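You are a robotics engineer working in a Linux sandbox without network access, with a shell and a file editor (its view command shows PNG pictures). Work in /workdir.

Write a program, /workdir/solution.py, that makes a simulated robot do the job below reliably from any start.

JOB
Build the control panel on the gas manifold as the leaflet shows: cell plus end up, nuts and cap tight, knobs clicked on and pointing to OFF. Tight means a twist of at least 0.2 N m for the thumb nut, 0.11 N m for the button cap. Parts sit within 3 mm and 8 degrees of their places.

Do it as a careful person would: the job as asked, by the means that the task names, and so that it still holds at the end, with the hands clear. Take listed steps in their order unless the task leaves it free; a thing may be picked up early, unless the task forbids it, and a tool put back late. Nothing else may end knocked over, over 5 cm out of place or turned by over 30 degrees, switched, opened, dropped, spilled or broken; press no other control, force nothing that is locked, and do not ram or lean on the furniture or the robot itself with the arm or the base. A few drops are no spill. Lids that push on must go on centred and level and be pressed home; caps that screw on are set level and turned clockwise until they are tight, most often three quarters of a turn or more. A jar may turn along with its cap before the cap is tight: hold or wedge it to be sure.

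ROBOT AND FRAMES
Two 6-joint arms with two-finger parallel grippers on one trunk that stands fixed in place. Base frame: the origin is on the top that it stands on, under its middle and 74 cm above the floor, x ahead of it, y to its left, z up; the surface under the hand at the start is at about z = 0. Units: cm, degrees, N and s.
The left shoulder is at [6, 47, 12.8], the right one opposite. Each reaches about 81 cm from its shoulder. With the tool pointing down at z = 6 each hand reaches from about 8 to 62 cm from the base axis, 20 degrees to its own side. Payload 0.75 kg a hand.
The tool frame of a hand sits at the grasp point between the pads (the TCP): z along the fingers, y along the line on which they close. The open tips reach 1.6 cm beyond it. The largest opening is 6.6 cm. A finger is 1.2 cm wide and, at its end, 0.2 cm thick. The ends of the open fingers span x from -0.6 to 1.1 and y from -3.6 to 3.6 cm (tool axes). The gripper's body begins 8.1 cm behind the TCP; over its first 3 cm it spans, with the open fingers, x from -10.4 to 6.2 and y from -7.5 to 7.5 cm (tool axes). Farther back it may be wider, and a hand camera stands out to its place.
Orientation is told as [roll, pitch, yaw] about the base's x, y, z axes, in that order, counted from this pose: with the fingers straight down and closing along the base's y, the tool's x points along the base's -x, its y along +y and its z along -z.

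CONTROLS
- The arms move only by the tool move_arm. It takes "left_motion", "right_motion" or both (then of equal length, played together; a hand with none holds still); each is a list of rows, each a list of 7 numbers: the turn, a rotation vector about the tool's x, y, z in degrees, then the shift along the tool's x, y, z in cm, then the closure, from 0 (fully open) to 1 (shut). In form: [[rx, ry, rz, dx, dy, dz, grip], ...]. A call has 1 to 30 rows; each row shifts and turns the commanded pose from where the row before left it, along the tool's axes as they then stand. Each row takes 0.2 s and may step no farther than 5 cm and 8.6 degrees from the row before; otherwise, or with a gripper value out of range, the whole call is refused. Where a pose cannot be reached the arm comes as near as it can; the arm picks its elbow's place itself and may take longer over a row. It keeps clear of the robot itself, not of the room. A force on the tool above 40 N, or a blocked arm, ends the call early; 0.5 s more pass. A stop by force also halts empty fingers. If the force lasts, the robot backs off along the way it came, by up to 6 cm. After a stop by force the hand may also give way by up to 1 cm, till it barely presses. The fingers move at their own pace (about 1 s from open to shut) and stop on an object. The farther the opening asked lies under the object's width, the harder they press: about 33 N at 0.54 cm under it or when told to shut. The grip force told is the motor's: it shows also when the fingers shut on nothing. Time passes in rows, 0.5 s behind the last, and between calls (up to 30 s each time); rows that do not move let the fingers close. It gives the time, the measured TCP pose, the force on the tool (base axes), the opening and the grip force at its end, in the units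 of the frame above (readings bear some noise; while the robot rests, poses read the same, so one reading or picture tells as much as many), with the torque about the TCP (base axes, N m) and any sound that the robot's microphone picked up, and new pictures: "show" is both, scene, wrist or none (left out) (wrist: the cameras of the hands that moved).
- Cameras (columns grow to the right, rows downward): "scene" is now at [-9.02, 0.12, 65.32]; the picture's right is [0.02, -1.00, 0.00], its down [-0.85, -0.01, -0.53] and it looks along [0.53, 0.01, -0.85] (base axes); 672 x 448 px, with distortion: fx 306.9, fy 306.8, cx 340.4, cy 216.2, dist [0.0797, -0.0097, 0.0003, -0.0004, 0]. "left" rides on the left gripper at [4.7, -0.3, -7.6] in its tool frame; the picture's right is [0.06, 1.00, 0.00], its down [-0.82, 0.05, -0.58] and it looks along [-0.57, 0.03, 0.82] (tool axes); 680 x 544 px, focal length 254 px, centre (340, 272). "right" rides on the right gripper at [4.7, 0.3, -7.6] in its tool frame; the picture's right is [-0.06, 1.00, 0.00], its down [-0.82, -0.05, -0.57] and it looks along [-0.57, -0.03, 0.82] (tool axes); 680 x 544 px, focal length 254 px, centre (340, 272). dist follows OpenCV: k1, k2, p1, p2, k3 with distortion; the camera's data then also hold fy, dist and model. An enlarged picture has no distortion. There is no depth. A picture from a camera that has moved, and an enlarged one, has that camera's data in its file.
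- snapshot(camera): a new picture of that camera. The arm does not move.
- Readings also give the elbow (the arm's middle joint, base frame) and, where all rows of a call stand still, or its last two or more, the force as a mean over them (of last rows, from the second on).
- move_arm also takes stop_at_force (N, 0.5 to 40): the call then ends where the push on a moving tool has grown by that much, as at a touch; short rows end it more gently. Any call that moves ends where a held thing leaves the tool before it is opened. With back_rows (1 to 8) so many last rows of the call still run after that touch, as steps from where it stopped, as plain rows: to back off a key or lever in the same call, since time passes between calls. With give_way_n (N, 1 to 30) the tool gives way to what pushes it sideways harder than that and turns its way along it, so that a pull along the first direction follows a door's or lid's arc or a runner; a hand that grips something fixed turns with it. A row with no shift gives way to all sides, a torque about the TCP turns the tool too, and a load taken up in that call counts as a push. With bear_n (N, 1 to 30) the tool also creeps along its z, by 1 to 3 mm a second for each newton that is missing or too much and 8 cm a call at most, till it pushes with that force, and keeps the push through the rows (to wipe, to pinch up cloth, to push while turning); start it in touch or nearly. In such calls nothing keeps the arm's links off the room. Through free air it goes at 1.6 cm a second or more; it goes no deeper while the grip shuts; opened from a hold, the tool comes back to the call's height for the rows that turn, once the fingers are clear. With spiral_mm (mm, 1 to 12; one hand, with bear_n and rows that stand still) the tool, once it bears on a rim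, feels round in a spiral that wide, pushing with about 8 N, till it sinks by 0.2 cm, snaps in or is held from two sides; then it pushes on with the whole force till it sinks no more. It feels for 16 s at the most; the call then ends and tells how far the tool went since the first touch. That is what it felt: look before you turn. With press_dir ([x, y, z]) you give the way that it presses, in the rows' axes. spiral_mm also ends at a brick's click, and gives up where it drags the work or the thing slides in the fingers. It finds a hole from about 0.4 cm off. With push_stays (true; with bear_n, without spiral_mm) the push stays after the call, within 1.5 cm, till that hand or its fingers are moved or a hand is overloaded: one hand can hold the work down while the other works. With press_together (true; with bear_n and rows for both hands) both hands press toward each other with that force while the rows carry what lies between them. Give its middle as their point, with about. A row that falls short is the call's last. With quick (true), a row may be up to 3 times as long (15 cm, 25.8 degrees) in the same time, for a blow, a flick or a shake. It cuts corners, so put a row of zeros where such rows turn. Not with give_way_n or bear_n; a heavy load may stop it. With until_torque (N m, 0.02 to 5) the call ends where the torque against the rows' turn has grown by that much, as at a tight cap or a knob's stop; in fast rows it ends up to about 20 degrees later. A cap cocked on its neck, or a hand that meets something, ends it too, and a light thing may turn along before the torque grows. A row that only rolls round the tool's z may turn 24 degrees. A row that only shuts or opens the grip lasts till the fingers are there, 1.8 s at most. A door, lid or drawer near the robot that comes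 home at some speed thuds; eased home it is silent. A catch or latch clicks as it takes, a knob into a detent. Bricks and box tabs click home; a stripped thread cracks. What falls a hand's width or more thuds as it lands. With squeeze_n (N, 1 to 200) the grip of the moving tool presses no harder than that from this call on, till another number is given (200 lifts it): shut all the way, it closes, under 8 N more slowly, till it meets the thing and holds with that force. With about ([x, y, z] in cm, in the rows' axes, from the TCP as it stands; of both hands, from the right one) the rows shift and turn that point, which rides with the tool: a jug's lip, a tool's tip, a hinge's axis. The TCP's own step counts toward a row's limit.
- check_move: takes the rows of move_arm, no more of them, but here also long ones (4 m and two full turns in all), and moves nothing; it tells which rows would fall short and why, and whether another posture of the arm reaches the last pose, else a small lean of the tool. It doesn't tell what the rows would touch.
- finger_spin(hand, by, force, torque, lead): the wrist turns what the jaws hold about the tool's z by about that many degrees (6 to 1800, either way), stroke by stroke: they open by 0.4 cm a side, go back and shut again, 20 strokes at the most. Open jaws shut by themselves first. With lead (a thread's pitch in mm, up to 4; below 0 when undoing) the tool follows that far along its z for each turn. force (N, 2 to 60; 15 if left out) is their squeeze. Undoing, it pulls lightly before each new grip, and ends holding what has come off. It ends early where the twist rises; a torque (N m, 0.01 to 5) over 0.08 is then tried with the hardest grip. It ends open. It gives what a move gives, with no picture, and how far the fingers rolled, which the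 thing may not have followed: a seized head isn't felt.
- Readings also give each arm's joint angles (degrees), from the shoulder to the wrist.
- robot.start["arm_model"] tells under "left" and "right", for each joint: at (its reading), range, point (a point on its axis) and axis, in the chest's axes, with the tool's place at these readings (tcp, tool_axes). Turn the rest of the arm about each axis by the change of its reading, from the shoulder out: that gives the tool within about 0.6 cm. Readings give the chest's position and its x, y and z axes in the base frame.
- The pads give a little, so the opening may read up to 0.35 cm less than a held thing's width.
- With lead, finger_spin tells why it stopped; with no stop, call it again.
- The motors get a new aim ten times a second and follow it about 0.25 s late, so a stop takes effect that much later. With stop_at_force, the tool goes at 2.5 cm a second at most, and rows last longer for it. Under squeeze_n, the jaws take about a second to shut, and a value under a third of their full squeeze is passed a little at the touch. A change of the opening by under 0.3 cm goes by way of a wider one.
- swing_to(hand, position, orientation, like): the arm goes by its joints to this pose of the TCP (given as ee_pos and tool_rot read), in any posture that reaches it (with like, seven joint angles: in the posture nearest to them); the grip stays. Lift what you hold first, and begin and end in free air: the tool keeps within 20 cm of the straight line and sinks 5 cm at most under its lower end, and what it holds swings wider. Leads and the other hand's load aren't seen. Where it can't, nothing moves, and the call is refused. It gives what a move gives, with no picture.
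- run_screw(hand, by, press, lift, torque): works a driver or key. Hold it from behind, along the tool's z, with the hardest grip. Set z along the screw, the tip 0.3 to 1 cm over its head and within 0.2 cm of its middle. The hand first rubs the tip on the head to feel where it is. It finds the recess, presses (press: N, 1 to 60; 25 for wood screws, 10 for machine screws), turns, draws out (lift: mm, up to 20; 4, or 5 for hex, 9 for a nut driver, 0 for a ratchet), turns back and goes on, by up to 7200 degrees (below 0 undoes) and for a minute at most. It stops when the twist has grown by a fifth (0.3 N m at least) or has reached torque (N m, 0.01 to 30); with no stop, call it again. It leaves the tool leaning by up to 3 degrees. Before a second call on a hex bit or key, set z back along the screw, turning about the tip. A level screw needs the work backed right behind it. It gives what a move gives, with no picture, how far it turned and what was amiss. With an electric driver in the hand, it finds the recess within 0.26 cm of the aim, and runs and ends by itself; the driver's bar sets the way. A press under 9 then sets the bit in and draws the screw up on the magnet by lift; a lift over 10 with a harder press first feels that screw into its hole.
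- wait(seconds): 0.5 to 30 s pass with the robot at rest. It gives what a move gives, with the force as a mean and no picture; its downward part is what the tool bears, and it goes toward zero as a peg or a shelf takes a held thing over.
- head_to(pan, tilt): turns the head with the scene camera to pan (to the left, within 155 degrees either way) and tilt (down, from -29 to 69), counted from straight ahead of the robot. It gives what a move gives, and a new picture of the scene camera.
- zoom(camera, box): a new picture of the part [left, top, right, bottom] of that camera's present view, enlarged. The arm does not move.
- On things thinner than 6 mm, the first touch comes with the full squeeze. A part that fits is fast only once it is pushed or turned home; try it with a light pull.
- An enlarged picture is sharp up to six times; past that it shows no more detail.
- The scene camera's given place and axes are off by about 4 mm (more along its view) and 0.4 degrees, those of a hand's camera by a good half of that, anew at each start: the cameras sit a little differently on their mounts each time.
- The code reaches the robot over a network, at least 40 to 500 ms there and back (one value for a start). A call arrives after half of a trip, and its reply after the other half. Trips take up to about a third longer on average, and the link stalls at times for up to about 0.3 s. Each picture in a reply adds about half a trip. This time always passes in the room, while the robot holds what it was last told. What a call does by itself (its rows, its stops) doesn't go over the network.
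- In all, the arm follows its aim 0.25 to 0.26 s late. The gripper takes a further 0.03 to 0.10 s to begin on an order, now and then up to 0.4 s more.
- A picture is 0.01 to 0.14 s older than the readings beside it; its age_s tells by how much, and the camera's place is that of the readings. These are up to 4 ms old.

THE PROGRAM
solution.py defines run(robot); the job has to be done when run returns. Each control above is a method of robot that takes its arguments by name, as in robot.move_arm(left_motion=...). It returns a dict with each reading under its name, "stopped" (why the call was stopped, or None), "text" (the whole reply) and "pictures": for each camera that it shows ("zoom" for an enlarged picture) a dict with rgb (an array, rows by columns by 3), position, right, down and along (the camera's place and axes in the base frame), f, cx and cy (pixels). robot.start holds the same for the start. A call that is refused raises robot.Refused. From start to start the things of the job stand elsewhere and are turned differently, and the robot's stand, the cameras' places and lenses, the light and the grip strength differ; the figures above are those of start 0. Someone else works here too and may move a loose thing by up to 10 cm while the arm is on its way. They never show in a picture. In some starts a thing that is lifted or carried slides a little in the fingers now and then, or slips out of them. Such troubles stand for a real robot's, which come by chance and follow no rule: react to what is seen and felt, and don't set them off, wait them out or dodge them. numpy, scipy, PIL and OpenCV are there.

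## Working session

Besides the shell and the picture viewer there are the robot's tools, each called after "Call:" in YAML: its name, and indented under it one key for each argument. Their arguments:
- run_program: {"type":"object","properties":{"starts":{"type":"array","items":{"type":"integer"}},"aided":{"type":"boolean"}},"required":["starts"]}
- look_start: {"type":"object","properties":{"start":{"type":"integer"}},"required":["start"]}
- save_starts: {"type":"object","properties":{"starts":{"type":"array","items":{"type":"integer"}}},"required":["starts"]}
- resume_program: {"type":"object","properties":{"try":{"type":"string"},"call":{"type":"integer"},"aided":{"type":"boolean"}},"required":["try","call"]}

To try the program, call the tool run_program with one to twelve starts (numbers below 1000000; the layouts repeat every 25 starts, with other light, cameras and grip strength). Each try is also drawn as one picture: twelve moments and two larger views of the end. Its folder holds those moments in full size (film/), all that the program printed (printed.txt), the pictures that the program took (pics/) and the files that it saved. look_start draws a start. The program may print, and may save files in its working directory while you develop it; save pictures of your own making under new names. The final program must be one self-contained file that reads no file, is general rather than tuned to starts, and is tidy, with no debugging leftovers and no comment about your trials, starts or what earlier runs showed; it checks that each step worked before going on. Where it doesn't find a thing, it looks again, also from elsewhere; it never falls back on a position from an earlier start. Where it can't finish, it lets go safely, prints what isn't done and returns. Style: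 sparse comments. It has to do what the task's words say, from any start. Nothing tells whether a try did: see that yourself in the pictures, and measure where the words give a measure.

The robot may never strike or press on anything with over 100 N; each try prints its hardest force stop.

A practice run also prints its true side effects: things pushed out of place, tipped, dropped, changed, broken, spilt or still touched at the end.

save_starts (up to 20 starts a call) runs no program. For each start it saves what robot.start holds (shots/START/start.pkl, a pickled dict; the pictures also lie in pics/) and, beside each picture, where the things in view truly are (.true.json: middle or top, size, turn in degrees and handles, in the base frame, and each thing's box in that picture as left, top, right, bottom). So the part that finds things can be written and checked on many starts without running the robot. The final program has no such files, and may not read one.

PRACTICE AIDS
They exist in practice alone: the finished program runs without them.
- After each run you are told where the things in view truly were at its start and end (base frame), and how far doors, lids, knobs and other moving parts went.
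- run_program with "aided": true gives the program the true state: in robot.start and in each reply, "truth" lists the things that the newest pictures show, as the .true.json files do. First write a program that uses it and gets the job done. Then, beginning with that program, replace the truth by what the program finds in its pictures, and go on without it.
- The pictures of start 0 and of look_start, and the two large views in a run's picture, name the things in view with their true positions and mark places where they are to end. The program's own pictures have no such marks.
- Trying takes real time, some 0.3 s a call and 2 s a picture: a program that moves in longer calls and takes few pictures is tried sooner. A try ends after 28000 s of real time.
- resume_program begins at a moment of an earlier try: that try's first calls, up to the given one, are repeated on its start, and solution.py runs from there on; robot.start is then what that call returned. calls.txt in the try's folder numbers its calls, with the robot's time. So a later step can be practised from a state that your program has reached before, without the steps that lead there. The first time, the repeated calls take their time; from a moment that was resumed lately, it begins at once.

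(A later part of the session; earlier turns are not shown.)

View /tmp/a.png

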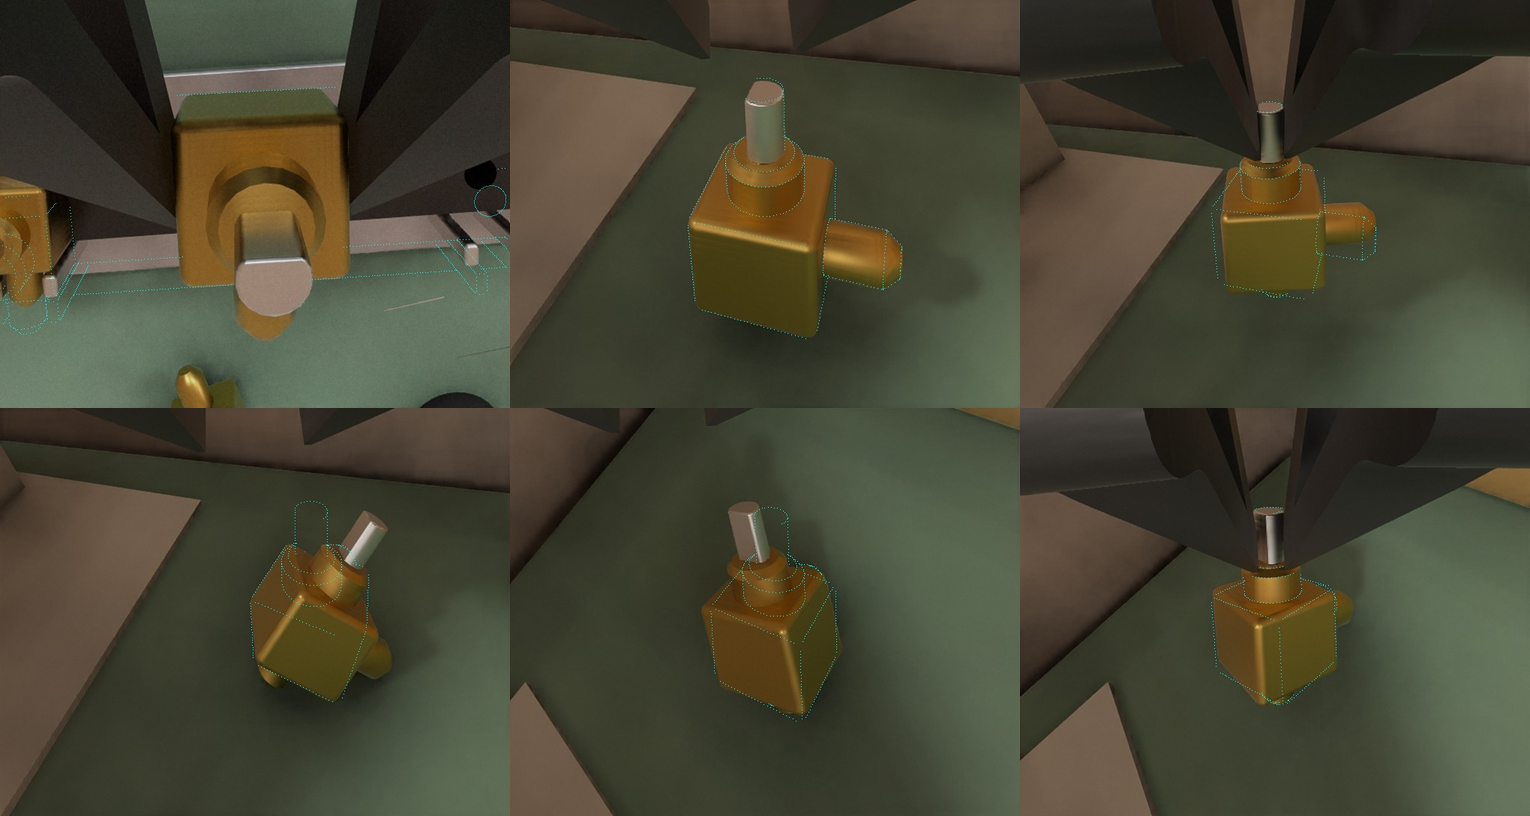

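```bash
cd /workdir/dev; ls; wc -l p*.py; cat mk.sh; cat p95_job.py
```

```text
Ms.pkl
ba0.py
bak1
dbg.py
devlib.py
dims.py
e1.py
e2.py
e3.py
e4.py
e5.py
e6.py
e7.py
e8.py
e9.py
ed.py
fd.py
fing.py
fitdims.py
fitparts.py
kin.pkl
kin.py
kin2.py
mk.sh
mont.py
old_bench.txt
p1_geom.py
p2_shapes.py
p3_parts.py
p4_fit.py
p5_kin.py
p6_arm.py
p70_calib.py
p71_find.py
p8_plan.py
p90_bench.py
p95_job.py
show.sh
t1.py
t10.py
t11.py
t12.py
t13.py
t14.py
t15.py
t16.py
t17.py
t18.py
t19.py
t2.py
t20.py
t21.py
t22.py
t23.py
t24.py
t25.py
t26.py
t27.py
t28.py
t29.py
t3.py
t30.py
t4.py
t5.py
t6.py
t7.py
t8.py
t9.py
tr.sh
x0.py
    93 p1_geom.py
   207 p2_shapes.py
   140 p3_parts.py
   216 p4_fit.py
    57 p5_kin.py
   273 p6_arm.py
    55 p70_calib.py
   169 p71_find.py
   168 p8_plan.py
   363 p90_bench.py
   283 p95_job.py
  2024 total
#!/bin/sh
# usage: mk.sh extra files...
cd /workdir/dev; cat p[0-9]*.py "$@" > ../solution.py; python3 -m py_compile ../solution.py; date
# ---------------------------------------------------------------- the job

TRIES_PER_PART = 9


class Job(Bench):
    def __init__(self, robot):
        super().__init__(robot)
        self.tries, self.picks, self.handled, self.finished = 0, [], None, None

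    def open_places(self, step):
        return [T for T in step.places
                if not any(thing.kind is step.kind and norm(thing.T[:3, 3] - T[:3, 3]) < 1 for thing in self.fitted)]

    def sites(self, step):
        """The step's open places, turned in all the ways that the part may sit."""
        return np.array([T @ flat_pose(0, 0, 0, yaw) for T in self.open_places(step)
                         for yaw in range(0, 1 if step.kind.turns else 360, 30)])

    def goals(self, step):
        return shifted(self.manifold, max(0, step.floor) * Z) @ self.sites(step)

    def site_under(self, step, T, height):
        """The open place that a part at T sits on, at most so high over it, or None."""
        for site in self.open_places(step):
            local = inv(self.manifold @ site) @ T
            tilt = norm(turn_of(local)) if step.kind in (VALVE, FASCIA) else angle_between(local[:3, 2], Z)
            if norm(local[:2, 3]) < 0.3 and local[2, 3] < height and tilt < 8:
                return site
        return None

    def in_the_way(self, thing):
        """Whether the part lies on the manifold, or the finished panel would leave no good way to take it."""
        if thing.kind is FASCIA or thing.score >= 9 or not self.over_manifold(thing.middle, 8):
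            return False
        return self.over_manifold(thing.middle, 0) or grasp_costs(self.finished, thing.T, grasps_for(thing, False), 0.5).min() > 4

    def next_leg(self, step):
        """The part to move next and the way: first any that is in the way, last any that hems in the one needed."""
        urgent = sorted(filter(self.in_the_way, self.loose), key=lambda thing: (thing.floor < 0.6, thing.kind is not step.kind))
        needed = sorted((thing for thing in self.loose if thing.kind is step.kind), key=lambda thing: -thing.score)
        hemming = [thing for thing in self.loose if any(0 < norm(thing.middle - other.middle) < 7 for other in needed)]
        for thing in urgent + needed + hemming:
            own = next(other for other in STEPS if other.kind is thing.kind)
            direct = own is step and (thing.upright or thing.kind is not KNOB)
            if self.open_places(own) and (direct or thing.kind is not FASCIA):
                leg = plan(self.terrain(thing), thing, self.goals(own), own.lean_cost, self.picks, direct)
                if leg:
                    return thing, leg
        for thing in needed:
            if not thing.studied:
                self.give_up_on(thing, f'the {step.kind.name} cannot be taken as it seems to lie')
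        raise Trouble(f'no {step.kind.name} ' + ('can be taken' if needed else 'is in sight'))

    def sight_site(self, arm, site, kind, T):
        """A view of a place on the manifold, with a part at T in or over it, and the fit of that place."""
        guess = self.manifold @ site
        view = self.hand_view(arm, apply(guess, Z), max(12, 3 * kind.radius), panel=False)
        cover, view.cover = view.cover, view.cover + [(kind.shape, T)]
        shape, scale = Shape((self.assembly(), inv(site))), view.scale_at(guess[:3, 3])
        start = search(view, shape, grid(guess, [0.35, 0.35, 0, 0, 0, 0], [0.05] * 6), 3, 0.15)[0]
        fit = refine([view], shape, start, [0.2, 0.2, 0.1, 0.3, 0.3, 0.4], max(3, 0.12 * scale), 0.12, guess)
        self.note('site', view, [(shape, fit.T)], round(fit.share, 2), gap(fit.T, guess))
        view.cover = cover + [(shape, fit.T)]
        return view, fit

    def sight_mouth(self, arm, place):
        """Fits the cell's place anew from the tube's mouth, right under the held cell."""
        view = arm.shoot(apply(place, MOUTH_HEIGHT * Z), 6.5)
        view.add_cover([(CELL.shape, arm.tool @ arm.load.T)])
        fit = refine([view], MOUTH, place, [0.2, 0.2, 0.001, 0.01, 0.01, 0.01], 10, 0.05)
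        self.note('mouth', view, [(MOUTH, fit.T), (CELL.shape, arm.tool @ arm.load.T)], round(fit.share, 2), gap(fit.T, place))
        return fit

    def line_up(self, arm, step, site):
        """Brings the held part close over its place, and gives the place as seen."""
        load = arm.load
        tool = self.manifold @ site @ inv(load.T)
        aside = -8 * self.manifold[:3, 0] if load.kind is FASCIA else -(load.kind.radius + 0.8) * unit(tool[:3, 0] * (1, 1, 0))
        clear = self.assembly().cloud(0.6)[:, 2].max() + 2.2 - site[2, 3]
        self.travel(arm, arm.raised(shifted(tool, aside), clear), speed=14)
        arm.set_aim()
        self.look_in_hand(arm)
        _, seen = self.sight_site(arm, site, load.kind, arm.tool @ load.T)
        if seen.share < 0.4:
            raise Trouble('the manifold does not look as it should')
        goal = arm.raised(seen.T @ inv(load.T), clear)
        arm.move(goal, speed=5)
        arm.trim(goal, load.T[:3, 3], side=0.3, height=1.2, tilt=3, spin=0.6 if load.kind is FASCIA else 3)
        arm.move(shifted(seen.T @ inv(load.T), step.hover * Z), speed=4, stop_at_force=16)
        if load.kind is CELL:
            seen = self.sight_mouth(arm, seen.T)
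        else:
            self.look_in_hand(arm)
        goal = shifted(seen.T @ inv(load.T), step.hover * Z)
        self.note('hover', None, None, arm.miss(goal, load.T[:3, 3]), arm.force)
        arm.trim(goal, load.T[:3, 3], side=0.1, height=0.45, spin=0.2 if load.kind is FASCIA else 1.0)
        return seen.T

    def height_over(self, arm, seen):
        """The held part's height over its place; infinite if it is off to the side or askew."""
        self.look_in_hand(arm, needed=False)
        miss = gap(arm.tool @ arm.load.T, seen)
        return miss[2] if norm(miss[:2]) < 0.5 and norm(miss[3:5]) < 12 else np.inf

    def press_home(self, arm, step, seen):
        """Lowers the held part into its place, and tells whether it went in."""
        arm.heard.clear()
        self.lower(arm, seen, step.entry, step.floor, step.push)
        height = self.height_over(arm, seen)
        if step.kind is KNOB and not arm.clicked and height < np.inf:
            self.lower(arm, seen, np.inf, step.floor, 19)
            height = self.height_over(arm, seen)
        elif step.kind not in (KNOB, CELL) and step.home < height < np.inf:
            arm.feel_for_hole(step.push, 3)
            self.lower(arm, seen, np.inf, step.floor, step.push)
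            height = self.height_over(arm, seen)
        self.note('inserted', None, None, step.kind.name, gap(arm.tool @ arm.load.T, seen), arm.heard)
        arm.relax()
        self.note('relaxed', None, None, round(height, 2), gap(arm.tool @ arm.load.T, seen), arm.force)
        return arm.clicked or not arm.popped and max(height, gap(arm.tool @ arm.load.T, seen)[2] - 0.5) < step.home

    def insert(self, arm, step):
        """Puts the held part into the open place that suits the hand best; gives that place, and the same as seen."""
        goals = self.goals(step)
        costs = self.costs_for_load(arm, goals, min(step.lean_cost, 20))
        for thing in self.loose:
            costs[norm(goals[:, :2, 3] - thing.middle[:2], axis=1) < 3] = np.inf
        if step.thread:
            costs += arm.joints_for(goals @ inv(arm.load.T))[:, 5] / 150
        if not np.isfinite(costs.min()):
            raise Trouble(f'the {step.kind.name} cannot be put in as it is held')
        site = self.sites(step)[costs.argmin()]
        for _ in range(3):
            seen = self.line_up(arm, step, site)
            if step.thread and angle_between(arm.load.T[:3, 2], -Z) > 6:
                raise Trouble(f'the {step.kind.name} has slid in the hand')
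            if self.press_home(arm, step, seen):
                return site, seen
            arm.move(arm.raised(arm.tool, step.hover + 0.3 - gap(arm.tool @ arm.load.T, seen)[2]), speed=3)
        raise Trouble(f'the {step.kind.name} does not go in')

    def tighten(self, arm, step, seen):
        """Screws the held part down stroke by stroke, and tightens it with the hardest grip."""
        (torque, strokes), borne = step.thread, np.inf
        load, arm.load = arm.load, None
        for stroke in range(2 * strokes):
            resists = arm.roll(150 - arm.aim[5], 15, until_torque=0.12 if stroke else 0.25) or arm.twist > 0.16 or stroke >= strokes
            self.note('stroke', None, None, stroke, round(arm.q[5]), round(arm.twist, 2), bool(resists), apply(arm.tool, Z) - seen[:3, 3], arm.width)
            arm.set_width(arm.grasp.width + 0.9)
            arm.roll((-60 if resists else -150) - arm.aim[5], 23)
            upright = swing(arm.tool[:3, 2], -seen[:3, 2]) @ arm.tool[:3, :3]
            arm.trim(pose(apply(seen, (arm.grasp.T[2, 3] + 0.2) * Z), upright), Z, side=0.1, tilt=1.5, spin=10)
            arm.set_width(0, 200 if resists else 15)
            if not arm.holds(arm.grasp):
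                break
            if resists and (borne := self.wrench(arm, torque)) > torque + 0.13:
                return
        if borne < 0.12 and arm.holds(arm.grasp):
            arm.load = load
            raise Trouble(f'the {step.kind.name} has missed its thread')
        raise Trouble(f'the {step.kind.name} does not get tight')

    def wrench(self, arm, torque):
        """Turns on in small steps, and gives the twist that was borne; the wrist's friction shows in it."""
        borne, last = 0.0, 0.0
        for angle in range(0, 75, 3):
            arm.roll(3, 4)
            borne, last = max(borne, min(last, arm.twist)), arm.twist
            if borne > torque + 0.22 or angle > 20 and borne < 0.12:
                break
        self.note('wrench', None, None, angle + 3, round(borne, 2), arm.heard)
        return borne

    def seen_in_place(self, arm, kind, site):
        view, seen = self.sight_site(arm, site, kind, self.manifold @ site)
        fits = [settle(view, kind, shifted(seen.T, h * Z), [0.1, 0.1, 0.4, 1, 1, 5 * kind.turns], 0.25) for h in (0, 0.4)]
        fit = max(fits, key=lambda f: f.share)
        miss = gap(fit.T, seen.T)
        self.note('fitted', view, [(kind.shape, fit.T)], kind.name, round(fit.share, 2), miss)
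        down = miss[2] < (0.7 if arm.clicked or kind in (NUT, CAP) else 0.4)
        square = norm(miss[3:]) < 7 and not (kind is KNOB and abs(miss[5]) > 3.3 + 0.7 * self.tries)
        return fit.share > 0.55 and norm(miss[:2]) < 0.3 and down and square

    def check_fitted(self, arm, step, site):
        """Makes sure that the part sits in its place: from where the hand is, or else from other sides."""
        self.last_spot = apply(self.manifold @ site, step.kind.middle)
        if arm.popped:
            raise Trouble(f'the {step.kind.name} has come unclicked')
        arms = itertools.chain([arm], self.look_round(self.last_spot, max(17, 1.2 * step.kind.radius), 2))
        if not any(self.seen_in_place(arm, step.kind, site) for arm in arms):
            raise Trouble(f'the {step.kind.name} is not in its place')
        self.fitted.append(Thing(step.kind, site))

    def advance(self, step):
        """Takes a part one leg on its way."""
        self.last_spot = None
        for thing in self.loose if step.kind is not KNOB and not step.thread else ():
            site = self.site_under(step, thing.T, 0.3) if thing.kind is step.kind else None
            if site is not None:
                self.loose.remove(thing)
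                return self.fitted.append(Thing(step.kind, site))
        thing, leg = self.next_leg(step)
        arm = self.use(self.arms[leg.hand])
        self.note('PLAN', None, None, thing.kind.name, arm.side, thing.middle, round(thing.T[2, 2], 1), '->', None if leg.stop is None else (leg.stop[:3, 3], round(leg.stop[2, 2], 1)), 'cost %.1f' % leg.cost, 'width', leg.grasp.width, 'lean %.0f' % angle_between((thing.T @ leg.grasp.T)[:3, 2], -Z))
        thing.score += 1
        self.handled = thing.kind
        self.picks.append((leg.hand, thing.T @ leg.grasp.T))
        if not self.grip(arm, thing, leg.grasp):
            return self.picks.pop()
        site = self.site_under(step, thing.T, step.entry - 0.3) if thing.kind is step.kind else None
        if site is not None:
            seen = pose((*thing.T[:2, 3], site[2, 3]), swing(thing.T[:3, 2], Z) @ thing.T[:3, :3])
            if step.kind is KNOB:
                seen[:3, :3] = self.manifold[:3, :3]
                arm.trim(seen @ inv(arm.load.T), arm.load.T[:3, 3], side=0.3, height=9, tilt=9)
        if site is None or not self.press_home(arm, step, seen):
            arm.move(arm.raised(arm.tool, 2.0), speed=6)
            self.look_in_hand(arm)
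            if leg.stop is not None:
                return self.set_down(arm, leg.stop)
            site, seen = self.insert(arm, step)
        if step.thread:
            self.tighten(arm, step, seen)
        self.let_go(arm)
        self.check_fitted(arm, step, site)

    def get_ready(self):
        """Frees the hands and takes stock."""
        self.withdraw()
        if self.finished is None:
            self.set_up()
            parts = [(step.kind.shape, self.manifold @ T) for step in STEPS for T in step.places]
            self.finished = Terrain(parts, self.ground)
        if self.handled and self.lacking(self.handled) > 0 and self.last_spot is not None and self.over_manifold(self.last_spot, 2):
            self.locate(self.handled, self.last_spot)
        self.survey()
        for kind in COUNTS:
            if self.lacking(kind) > 0 and self.vain_hunts.count(kind) < 3:
                self.hunt(kind)

    def withdraw(self):
        for arm in sorted(self.arms, key=lambda arm: abs(arm.tool[1, 3] - SHOULDER_Y[arm.side]), reverse=True):
            if arm.load or arm.tool[2, 3] < 20:
                self.last_spot = self.terrain().hit(apply(arm.tool, (0, 0, -8)), -Z) if self.last_spot is None else self.last_spot
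                self.free_hand(arm)
            self.park(arm)

    def build(self, ready=False):
        for step in STEPS:
            self.tries = 0
            while left := len(self.open_places(step)):
                if self.tries >= TRIES_PER_PART + 2 * (step is STEPS[0]):
                    return
                try:
                    if not ready:
                        self.get_ready()
                    ready = True
                    self.advance(step)
                except (Trouble, self.robot.Refused) as trouble:
                    print(f'Setback: {trouble}.')
                    self.note('TROUBLE', None, None, trouble)
                    ready = False
                self.tries += 1
                if len(self.open_places(step)) < left:
                    self.tries, self.picks = 0, []

    def finish(self):
        for _ in range(3):
            try:
                self.withdraw()
                break
            except (Trouble, self.robot.Refused) as trouble:
                print(f'Setback while withdrawing: {trouble}.')
        left = [f'{len(self.open_places(step))} x {step.kind.name}' for step in STEPS if self.open_places(step)]
        print('Not fitted: ' + ', '.join(left) + '.' if left else 'The panel is built.')


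def run(robot):
    job = Job(robot)
    job.build()
    job.finish()
```

```bash
cd /workdir/dev; cat p90_bench.py
```

```text
# ---------------------------------------------------------------- the bench

FURNITURE = ((LEAFLET, (15.5, 2), (5, 8, 9)), (CARTON, (24, -44), (6, 8, 12)),
             (BOARD, (-8.3, -30.7), (5, 5, 6)), (BLOCK, (10, -27.5), (5, 5, 6)))
CALIBRATION_LOOKS = ((12, 0, 10), (14, -50, 0), (10, 45, 20), (6, 90, 25), (12, 90, 0), (14, 135, 0), (12, 180, 10))
COUNTS = {VALVE: 4, FASCIA: 1, NUT: 2, RING: 4, KNOB: 4, CELL: 1, CAP: 1}
IN_HAND = [0.25, 0.05, 0.2, 1.5, 5, 4]


class Bench:
    """What stands where, and the ways to look at it, take it and put it down."""

    def __init__(self, robot):
        self.robot = robot
        self.arms = [Arm(robot, 'left'), Arm(robot, 'right')]
        self.first = robot.start['pictures']['scene']
        self.mat = mat_colour(self.first)
        self.scene_error, self.manifold = np.eye(4), np.eye(4)
        self.furniture, self.loose, self.fitted, self.misjudged, self.vain_hunts = [], [], [], [], []
        self.ground, self.taken_from, self.last_spot = Terrain([(STAND, np.eye(4))]), None, None

    def assembly(self):
        return Shape(MANIFOLD, *[(thing.kind.shape, thing.T) for thing in self.fitted])

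    def terrain(self, without=None):
        items = [(thing.kind.shape, thing.T) for thing in self.loose if thing is not without]
        return Terrain(items + [(thing.kind.shape, self.manifold @ thing.T) for thing in self.fitted], self.ground)

    def over_manifold(self, point, margin):
        return bool((np.abs(apply(inv(self.manifold), point)[:2]) < np.array([3.3, 20.7]) + margin).all())

    def lacking(self, kind):
        return COUNTS[kind] - sum(thing.kind is kind for thing in self.loose + self.fitted)

    def travel(self, arm, goal, speed=18.0):
        """Goes up, across and down, as low as is safe."""
        if not arm.aim_known:
            arm.set_aim()
        terrain, start = self.terrain(), arm.tool
        points = finger_points(round(max(arm.width, OPEN * (1 - arm.closure)), 1))
        if arm.load:
            points = np.r_[points, apply(arm.load.T, arm.load.kind.shape.cloud(0.6))]
        lowest = min(apply(T, points)[:, 2].min() - T[2, 3] for T in (start, goal))
        levels = max(start[2, 3], goal[2, 3], 6 - lowest) + np.array([0, 1, 2, 3.5, 5, 7, 10, -4, -8, -12, 14, 19])
        y = SHOULDER_Y[arm.side]
        vias = ([], [pose((24, y / 2, 0), goal[:3, :3])], [pose((28, y / 4, 0), T[:3, :3]) for T in (start, goal)])
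        for (above, margin), level, via in itertools.product(((2.5, 0.8), (1.5, 0.8), (1, 0.2)), levels, vias):
            way = [arm.raised(T, max(0, level - T[2, 3])) for T in (start, *via, goal)]
            if not all(arm.reaches(T) for T in way[1:]):
                continue
            poses = np.array([forward(arm.side, q) for A, B in zip(way, way[1:]) for q in arm.straight(A, B, 0.8)])
            if terrain.room(poses, points, above).min() >= margin and terrain.room(poses, PALM.cloud(2.0), above).min() > margin:
                first, last = (arm.raised(T, np.clip(level - T[2, 3], 0, 4)) for T in (start, goal))
                bends = [[T] * int(norm(T[:2, 3] - U[:2, 3]) > 0.2) for T, U in ((first, way[0]), (last, way[-1]))]
                return arm.move(*bends[0], *way, *bends[1], goal, speed=speed)
        raise Trouble('there is no free way')

    def park(self, arm):
        goal = pose((27, SHOULDER_Y[arm.side], 24), tool_axes(0))
        if norm(arm.tool[:3, 3] - goal[:3, 3]) > 3:
            self.travel(arm, goal)

    def use(self, arm):
        for other in self.arms:
            if other is not arm:
                self.park(other)
        return arm

    # ------------------------------------------------------------ looking

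    def scene_view(self, around=None, size=0.0):
        """A picture from the head, enlarged to about `size` cm around a point if one is given."""
        if around is None:
            picture = self.robot.snapshot(camera='scene')['pictures']['scene']
        else:
            picture = enlarge(self.robot, 'scene', self.first, apply(inv(camera_of(self.first)), around), size)
        view = View(picture, self.scene_error @ camera_of(picture))
        view.mat = self.mat
        return view

    def scene_tiles(self):
        for arm in self.arms:
            self.park(arm)
        tiles = [self.scene_view((x, y, 0), size) for x, size in ((50, 48), (18, 40)) for y in (29, -29)]
        for view in tiles:
            view.add_cover([(STAND, np.eye(4)), (self.assembly(), self.manifold)] + self.furniture)
        return tiles

    def hand_view(self, arm, around=None, size=0.0, without=None, panel=True):
        view = arm.shoot(around, size)
        view.add_cover([(thing.kind.shape, thing.T) for thing in self.loose if thing is not without]
                       + self.furniture + [(self.assembly(), self.manifold)] * panel)
        return view

    def overviews(self, point):
        yield self.scene_view()
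        yield self.scene_view(point, 50)
        for arm, yaw in zip(self.arms, (-45, 45)):
            self.travel(self.use(arm), arm.looking_at(point, yaw, 15, 34))
            yield arm.shoot()

    def set_up(self):
        """Finds the manifold and the furniture, and calibrates both arms on the manifold."""
        for arm in self.arms:
            self.park(arm)
        whole, middle = self.scene_view(), flat_pose(36, 0)
        fits = (find_fixed(view, MANIFOLD, middle, (14, 14, 12)) for view in self.overviews(middle[:3, 3]))
        guess = next((fit.T for fit in fits if fit.share > 0.7), None)
        if guess is None:
            raise Trouble('the manifold is not to be seen')
        self.furniture = [(shape, find_fixed(whole, shape, guess @ flat_pose(*near), spans).T) for shape, near, spans in FURNITURE]
        self.ground = Terrain([(STAND, np.eye(4)), (MANIFOLD, guess), (WALL, guess)] + self.furniture)
        calibration = Calibration(self.arms, guess)
        for arm, s in zip(self.arms, (1, -1)):
            fingers_seen = False
            for y, yaw, lean in CALIBRATION_LOOKS:
                if not fingers_seen:
                    fingers_seen = calibration.see_fingers(arm, arm.shoot(apply(arm.tool, Z), 8))
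                point = apply(calibration.manifold, (0, s * y, 3))
                goal = arm.looking_at(point, -s * yaw, lean, 22)
                if arm.reaches(goal, 3):
                    self.travel(self.use(arm), goal)
                    calibration.see_manifold(arm, arm.shoot(point, 30), MANIFOLD)
            self.note('calibrated', None, None, arm.side, fingers_seen, calibration.count(arm), arm.offsets)
            if calibration.count(arm) < 3:
                raise Trouble(f'the {arm.side} arm could not be calibrated')
        self.manifold = calibration.manifold
        self.scene_error = self.manifold @ inv(find_fixed(whole, MANIFOLD, self.manifold, (2, 2, 3)).T)
        self.furniture = [(shape, self.scene_error @ T) for shape, T in self.furniture]
        self.ground = Terrain([(STAND, np.eye(4)), (MANIFOLD, self.manifold), (WALL, self.manifold)] + self.furniture)

    def survey(self):
        """Finds the loose parts from the head; those that it misses stay where they were last seen."""
        tiles, before = self.scene_tiles(), self.loose
        self.loose = [thing for thing in before if thing.studied]
        if self.lacking(FASCIA):
            self.admit([find_fascia(self.scene_view(), tiles)], 1.1)
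        for view in tiles:
            view.add_cover([(thing.kind.shape, thing.T) for thing in self.loose])
        parts = find_parts(tiles, [kind for kind in COUNTS if kind is not FASCIA])
        self.admit([thing for thing in parts if self.ground.height[self.ground.cells(thing.middle)] < 0.5], 1.1)
        self.admit([Thing(thing.kind, thing.T, 1.0) for thing in before], 0)

    def admit(self, things, least):
        for thing in things:
            others = self.loose + [other for other in self.misjudged if other.kind is thing.kind]
            if thing.score > least and self.lacking(thing.kind) > 0 and all(norm(thing.middle - other.middle) > 2 for other in others):
                self.loose.append(thing)

    def look_round(self, point, distance, count):
        """Brings a hand in turn to poses that look at the point from well apart, and yields its arm."""
        terrain, assembly = self.terrain(), self.assembly()
        near = apply(inv(self.manifold), grid(pose(point + Z), [1, 1, 1, 0, 0, 0], [1] * 6)[:, :3, 3])
        options = []
        for arm in self.arms:
            goals = np.array([arm.looking_at(point, yaw, lean, d) for yaw in range(0, 360, 20)
                              for lean in (0, 12, 24) for d in (distance, distance + 5)])
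            eyes = (goals @ arm.mount)[:, :3, 3]
            free = (terrain.room(goals, finger_points(OPEN), 2) > 1) & (terrain.room(goals, PALM.cloud(2.0), 2.5) > 1)
            hidden = np.array([assembly.hides(near, eye).mean() for eye in apply(inv(self.manifold), eyes)])
            costs = np.where(free, strain(arm.side, goals) + 8 * hidden + 0.2 * norm(eyes - point, axis=1), np.inf)
            options.append((np.isfinite(costs).sum(), arm, goals, costs, unit(eyes - point)))
        _, arm, goals, costs, sights = max(options, key=lambda option: option[0])
        for _ in range(count):
            best = costs.argmin()
            if np.isfinite(costs[best]):
                arm.closure = 0.0
                self.travel(self.use(arm), goals[best])
                yield arm
                costs += 8 * np.exp(-(norm(sights - sights[best], axis=1) / 0.6) ** 2)

    def locate(self, kind, point):
        """Studies a spot from several sides, and gives the part that lies there, if any."""
        size = 2 * kind.radius + 11
        views = [self.hand_view(arm, point, size) for arm in self.look_round(point, max(20, size / 1.7), 3)]
        if not views:
            return None
        places = [self.manifold @ T for step in STEPS if step.kind is kind for T in step.places]
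        thing = find_anyhow(views, kind, point, [T for T in places if norm((T[:3, 3] - point)[:2]) < 4.5])
        for view in views:
            self.note('locate', view, [(kind.shape, thing.T)], kind.name, round(thing.score, 2), thing.middle, thing.T[2, :3], round(thing.floor, 2))
        known = [other.middle for other in self.loose] + [apply(self.manifold, other.middle) for other in self.fitted if other.kind is kind]
        if thing.score < 1.1 or any(norm(thing.middle - middle) < 0.9 for middle in known):
            return None
        self.loose.append(thing)
        return thing

    def leads(self, kind):
        """Spots where a lost part may lie, the likeliest first."""
        terrain = self.terrain()

        def spots(view):
            return [terrain.hit(view.eye, view.ray(uv)) for uv in patches(view, kind)] if kind is not FASCIA else []

        def spots_near(point):
            return [spot for arm in self.look_round(np.array(point), 27, 1) for spot in spots(self.hand_view(arm))]

        if self.last_spot is not None:
            yield from sorted(spots_near(self.last_spot), key=lambda spot: norm(spot - self.last_spot))[:2]
            yield self.last_spot
        for view in self.scene_tiles():
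            view.add_cover([(thing.kind.shape, thing.T) for thing in self.loose])
            yield from spots(view)
        for side in (1, -1):
            for x, y in ((45, 10), (25, 10), (25, 32), (50, 30), (45, 52)):
                yield from spots_near((x, side * y, 0.0))
        yield from apply(self.manifold, [(0, y, 4) for y in np.linspace(-17, 17, 6)])

    def hunt(self, kind):
        tried = []
        for spot in self.leads(kind):
            if all(norm(spot[:2] - other[:2]) > 3 for other in tried):
                tried.append(spot)
                if self.locate(kind, spot) and self.lacking(kind) <= 0:
                    return
        self.misjudged.clear()
        self.vain_hunts.append(kind)

    def look_again(self, arm, thing, afresh=False):
        """Corrects a loose part's pose and tells whether it is there; afresh, it may rest in any way near its place."""
        kind, span = thing.kind, 1.5 if afresh else 0.4
        view = self.hand_view(arm, thing.middle, 2 * (kind.radius + span) + 2, thing)
        guesses = [thing.T]
        if afresh and kind is FASCIA:
            guesses += [thing.T @ flat_pose(0, y, 0, yaw) for y in range(-9, 10, 3) for yaw in (0, 180)]
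        elif afresh and not thing.studied:
            guesses += resting_poses(kind, *thing.middle[:2])
        found = identify(view, kind, guesses, span, [1, 1, 0.3, 0.01, 0.01, 10])
        self.note('look', view, [(kind.shape, found.T)], kind.name, round(found.score, 2), gap(found.T, thing.T))
        if found.score + 0.2 * (not found.upright) < (1.2 if afresh and not thing.studied else 0.95):
            return False
        if not (kind.turns and (kind is not KNOB or found.upright)) and angle_between(thing.T[:3, 2], found.T[:3, 2]) < 30:
            found.T[:3, :3] = swing(thing.T[:3, 2], found.T[:3, 2]) @ thing.T[:3, :3]
        thing.T = found.T
        return True

    def look_in_hand(self, arm, needed=True):
        """Corrects the held part's pose in the tool's frame."""
        load, kind = arm.load, arm.load.kind
        view = arm.shoot(apply(arm.tool, load.middle), 2 * kind.radius + 5)
        view.add_cover([(self.assembly(), self.manifold)])
        view = view.seen_from(view.tool)
        fit = settle(view, kind, load.T, IN_HAND, 0.35)
        if fit.share < 0.75:
            pads = pose(1.2 * Z)
            tilted = [pads @ pose(R=turn(a * Y)) @ inv(pads) @ load.T for a in np.linspace(-1, 1, 19) * min(72, 120 / kind.radius)]
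            starts = [search(view, kind.shape, grid(T, [1, 0, 1, 0, 0, 0], [0.1] * 6), 8, kind.radius / 12)[0] for T in tilted]
            fit = max([fit] + [settle(view, kind, T, IN_HAND, 0.25) for T in starts],
                      key=lambda f: f.share + agreement(view, kind, f.T) + 0.08 * (f is fit))
        self.note('hand', view, [(kind.shape, fit.T)], round(fit.share, 2), gap(fit.T, load.T), arm.width)
        if fit.share > 0.5:
            load.T = fit.T
        elif needed:
            raise Trouble(f'the {kind.name} does not sit well in the hand')

    # ------------------------------------------------------------ taking and putting down

    def give_up_on(self, thing, reason):
        self.loose.remove(thing)
        self.misjudged.append(thing)
        self.last_spot = thing.middle
        raise Trouble(reason)

    def grip(self, arm, thing, grasp):
        """Takes hold of the part. Gives False if it lies otherwise than was planned for."""
        planned, name = thing.T @ grasp.T, thing.kind.name
        arm.closure = 1 - grasp.opening / OPEN
        self.travel(arm, arm.raised(planned, 6.5))
        arm.set_aim()
        if not self.look_again(arm, thing, afresh=True):
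            self.give_up_on(thing, f'the {name} is not where it was')
        change = gap(thing.T @ grasp.T, planned)
        if norm(change[:3]) > 1.2 or norm(change[3:]) > 12:
            return False
        arm.move(arm.raised(thing.T @ grasp.T, 5), arm.raised(thing.T @ grasp.T, 2.2), speed=8, stop_at_force=16)
        if not self.look_again(arm, thing):
            self.give_up_on(thing, f'the {name} is not where it was')
        goal = thing.T @ grasp.T
        arm.move(goal, speed=4, stop_at_force=14)
        arm.trim(goal, 1.3 * Z)
        for _ in range(6):
            if arm.miss(goal, 1.3 * Z)[2] < -0.2 and arm.force[2] < 6:
                arm.creep(-0.15 * Z, arm.miss(goal, 1.3 * Z), 1.3 * Z)
        arm.set_width(0)
        self.note('grip', None, None, inv(goal)[:3, :3] @ arm.miss(goal, 1.3 * Z)[:3], arm.width, arm.reply[arm.side + '_gripper_force'], arm.force)
        if grasp.makeshift and 0.4 < arm.width < grasp.opening - 0.4:
            grasp = Grasp(grasp.T, arm.width + 0.12, True)
        if not arm.holds(grasp):
            self.give_up_on(thing, f'the grip missed the {name}')
        held = inv(arm.tool) @ thing.T
        arm.load = Thing(thing.kind, shifted(held, -apply(held @ grasp.T, 1.2 * Z)[1] * Y))
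        arm.grasp, self.taken_from = grasp, thing
        self.loose.remove(thing)
        return True

    def costs_for_load(self, arm, poses, lean_cost):
        """What it costs the hand to bring the held part to each of the poses."""
        grasp, terrain = arm.grasp, self.terrain()
        slid = gap(arm.load.T, inv(grasp.T))
        if norm(slid[:3]) > 0.6 or norm(slid[3:]) > 7:
            grasp = Grasp(inv(arm.load.T), grasp.width)
        return np.array([grasp_costs(terrain, T, [grasp], lean_cost)[self.arms.index(arm), 0] for T in poses])

    def lower(self, arm, place, steer_to, floor, force):
        """Lowers the held part in steps till it bears, strays or is `floor` over the place, steering it down to `steer_to`."""
        first, pauses = gap(place, arm.tool @ arm.load.T), 0
        for _ in range(45):
            miss = gap(place, arm.tool @ arm.load.T)
            if -miss[2] < floor or arm.force[2] > force or norm((miss - first)[:2]) > 0.7:
                break
            steering = -miss[2] > steer_to and arm.force[2] < 3.3
            pause = steering and -miss[2] < steer_to + 0.45 and norm(miss[:2]) > 0.05 and pauses < 5
            pauses += pause
            arm.creep(-0.25 * Z * (not pause), 0.75 * miss * (1, 1, 0, 0, 0, 1) * steering, arm.load.T[:3, 3])
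            self.note('   step', None, None, gap(arm.tool @ arm.load.T, place), arm.force, pause)
        self.note('lowered', None, None, -miss, arm.force, _, pauses)

    def let_go(self, arm):
        arm.relax()
        arm.set_width(arm.grasp.opening)
        arm.load = None
        arm.move(arm.raised(arm.tool, 4), speed=6)

    def set_down(self, arm, stop=None):
        """Puts the held part on the table: at the stop, or else where that is easiest."""
        load, taken = arm.load, self.taken_from
        if stop is None or not np.isfinite(self.costs_for_load(arm, [stop], 0.5)[0]):
            stops = [taken.T] * int(taken.floor < 0.6 or load.kind is FASCIA)
            stops += table_poses(self.terrain(), taken, STOPS) if load.kind is not FASCIA else []
            ways = np.array([norm(T[:2, 3] - arm.tool[:2, 3]) for T in stops])
            stop = stops[(self.costs_for_load(arm, stops, 0.5) + 0.03 * ways).argmin()]
        self.travel(arm, arm.raised(stop @ inv(load.T), 1.5), speed=14)
        self.look_in_hand(arm, needed=False)
        goal = shifted(stop @ inv(load.T), 0.7 * Z)
        arm.move(goal, speed=4)
        arm.trim(goal, load.T[:3, 3], side=0.4, height=0.4, tilt=1.0, spin=3)
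        self.lower(arm, stop, np.inf, -0.9, 4.5)
        thing = Thing(load.kind, pose((*(arm.tool @ load.T)[:2, 3], stop[2, 3]), stop[:3, :3]), 9)
        self.loose.append(thing)
        self.let_go(arm)
        if not self.look_again(arm, thing, afresh=True):
            self.give_up_on(thing, f'the {load.kind.name} did not stay where it was put')

    def free_hand(self, arm):
        """Puts down what the hand still holds, and lifts it clear."""
        if arm.load and arm.holds(arm.grasp):
            try:
                arm.move(arm.raised(arm.tool, 2), speed=5)
                self.set_down(arm)
            except (Trouble, self.robot.Refused) as trouble:
                self.note('TROUBLE setting down', None, None, trouble)
                if arm.load:
                    self.touch_down(arm)
        arm.load = None
        arm.set_width(min(OPEN, arm.width + 1.2))
        arm.follow(arm.path([arm.raised(arm.tool, 4)], 5))

    def touch_down(self, arm):
        """Lowers the held part onto whatever is under it."""
        height = Thing(arm.load.kind, arm.tool @ arm.load.T).floor
        arm.follow(arm.path([shifted(arm.tool, -height * Z)], 2.5), stop_at_force=10)
```

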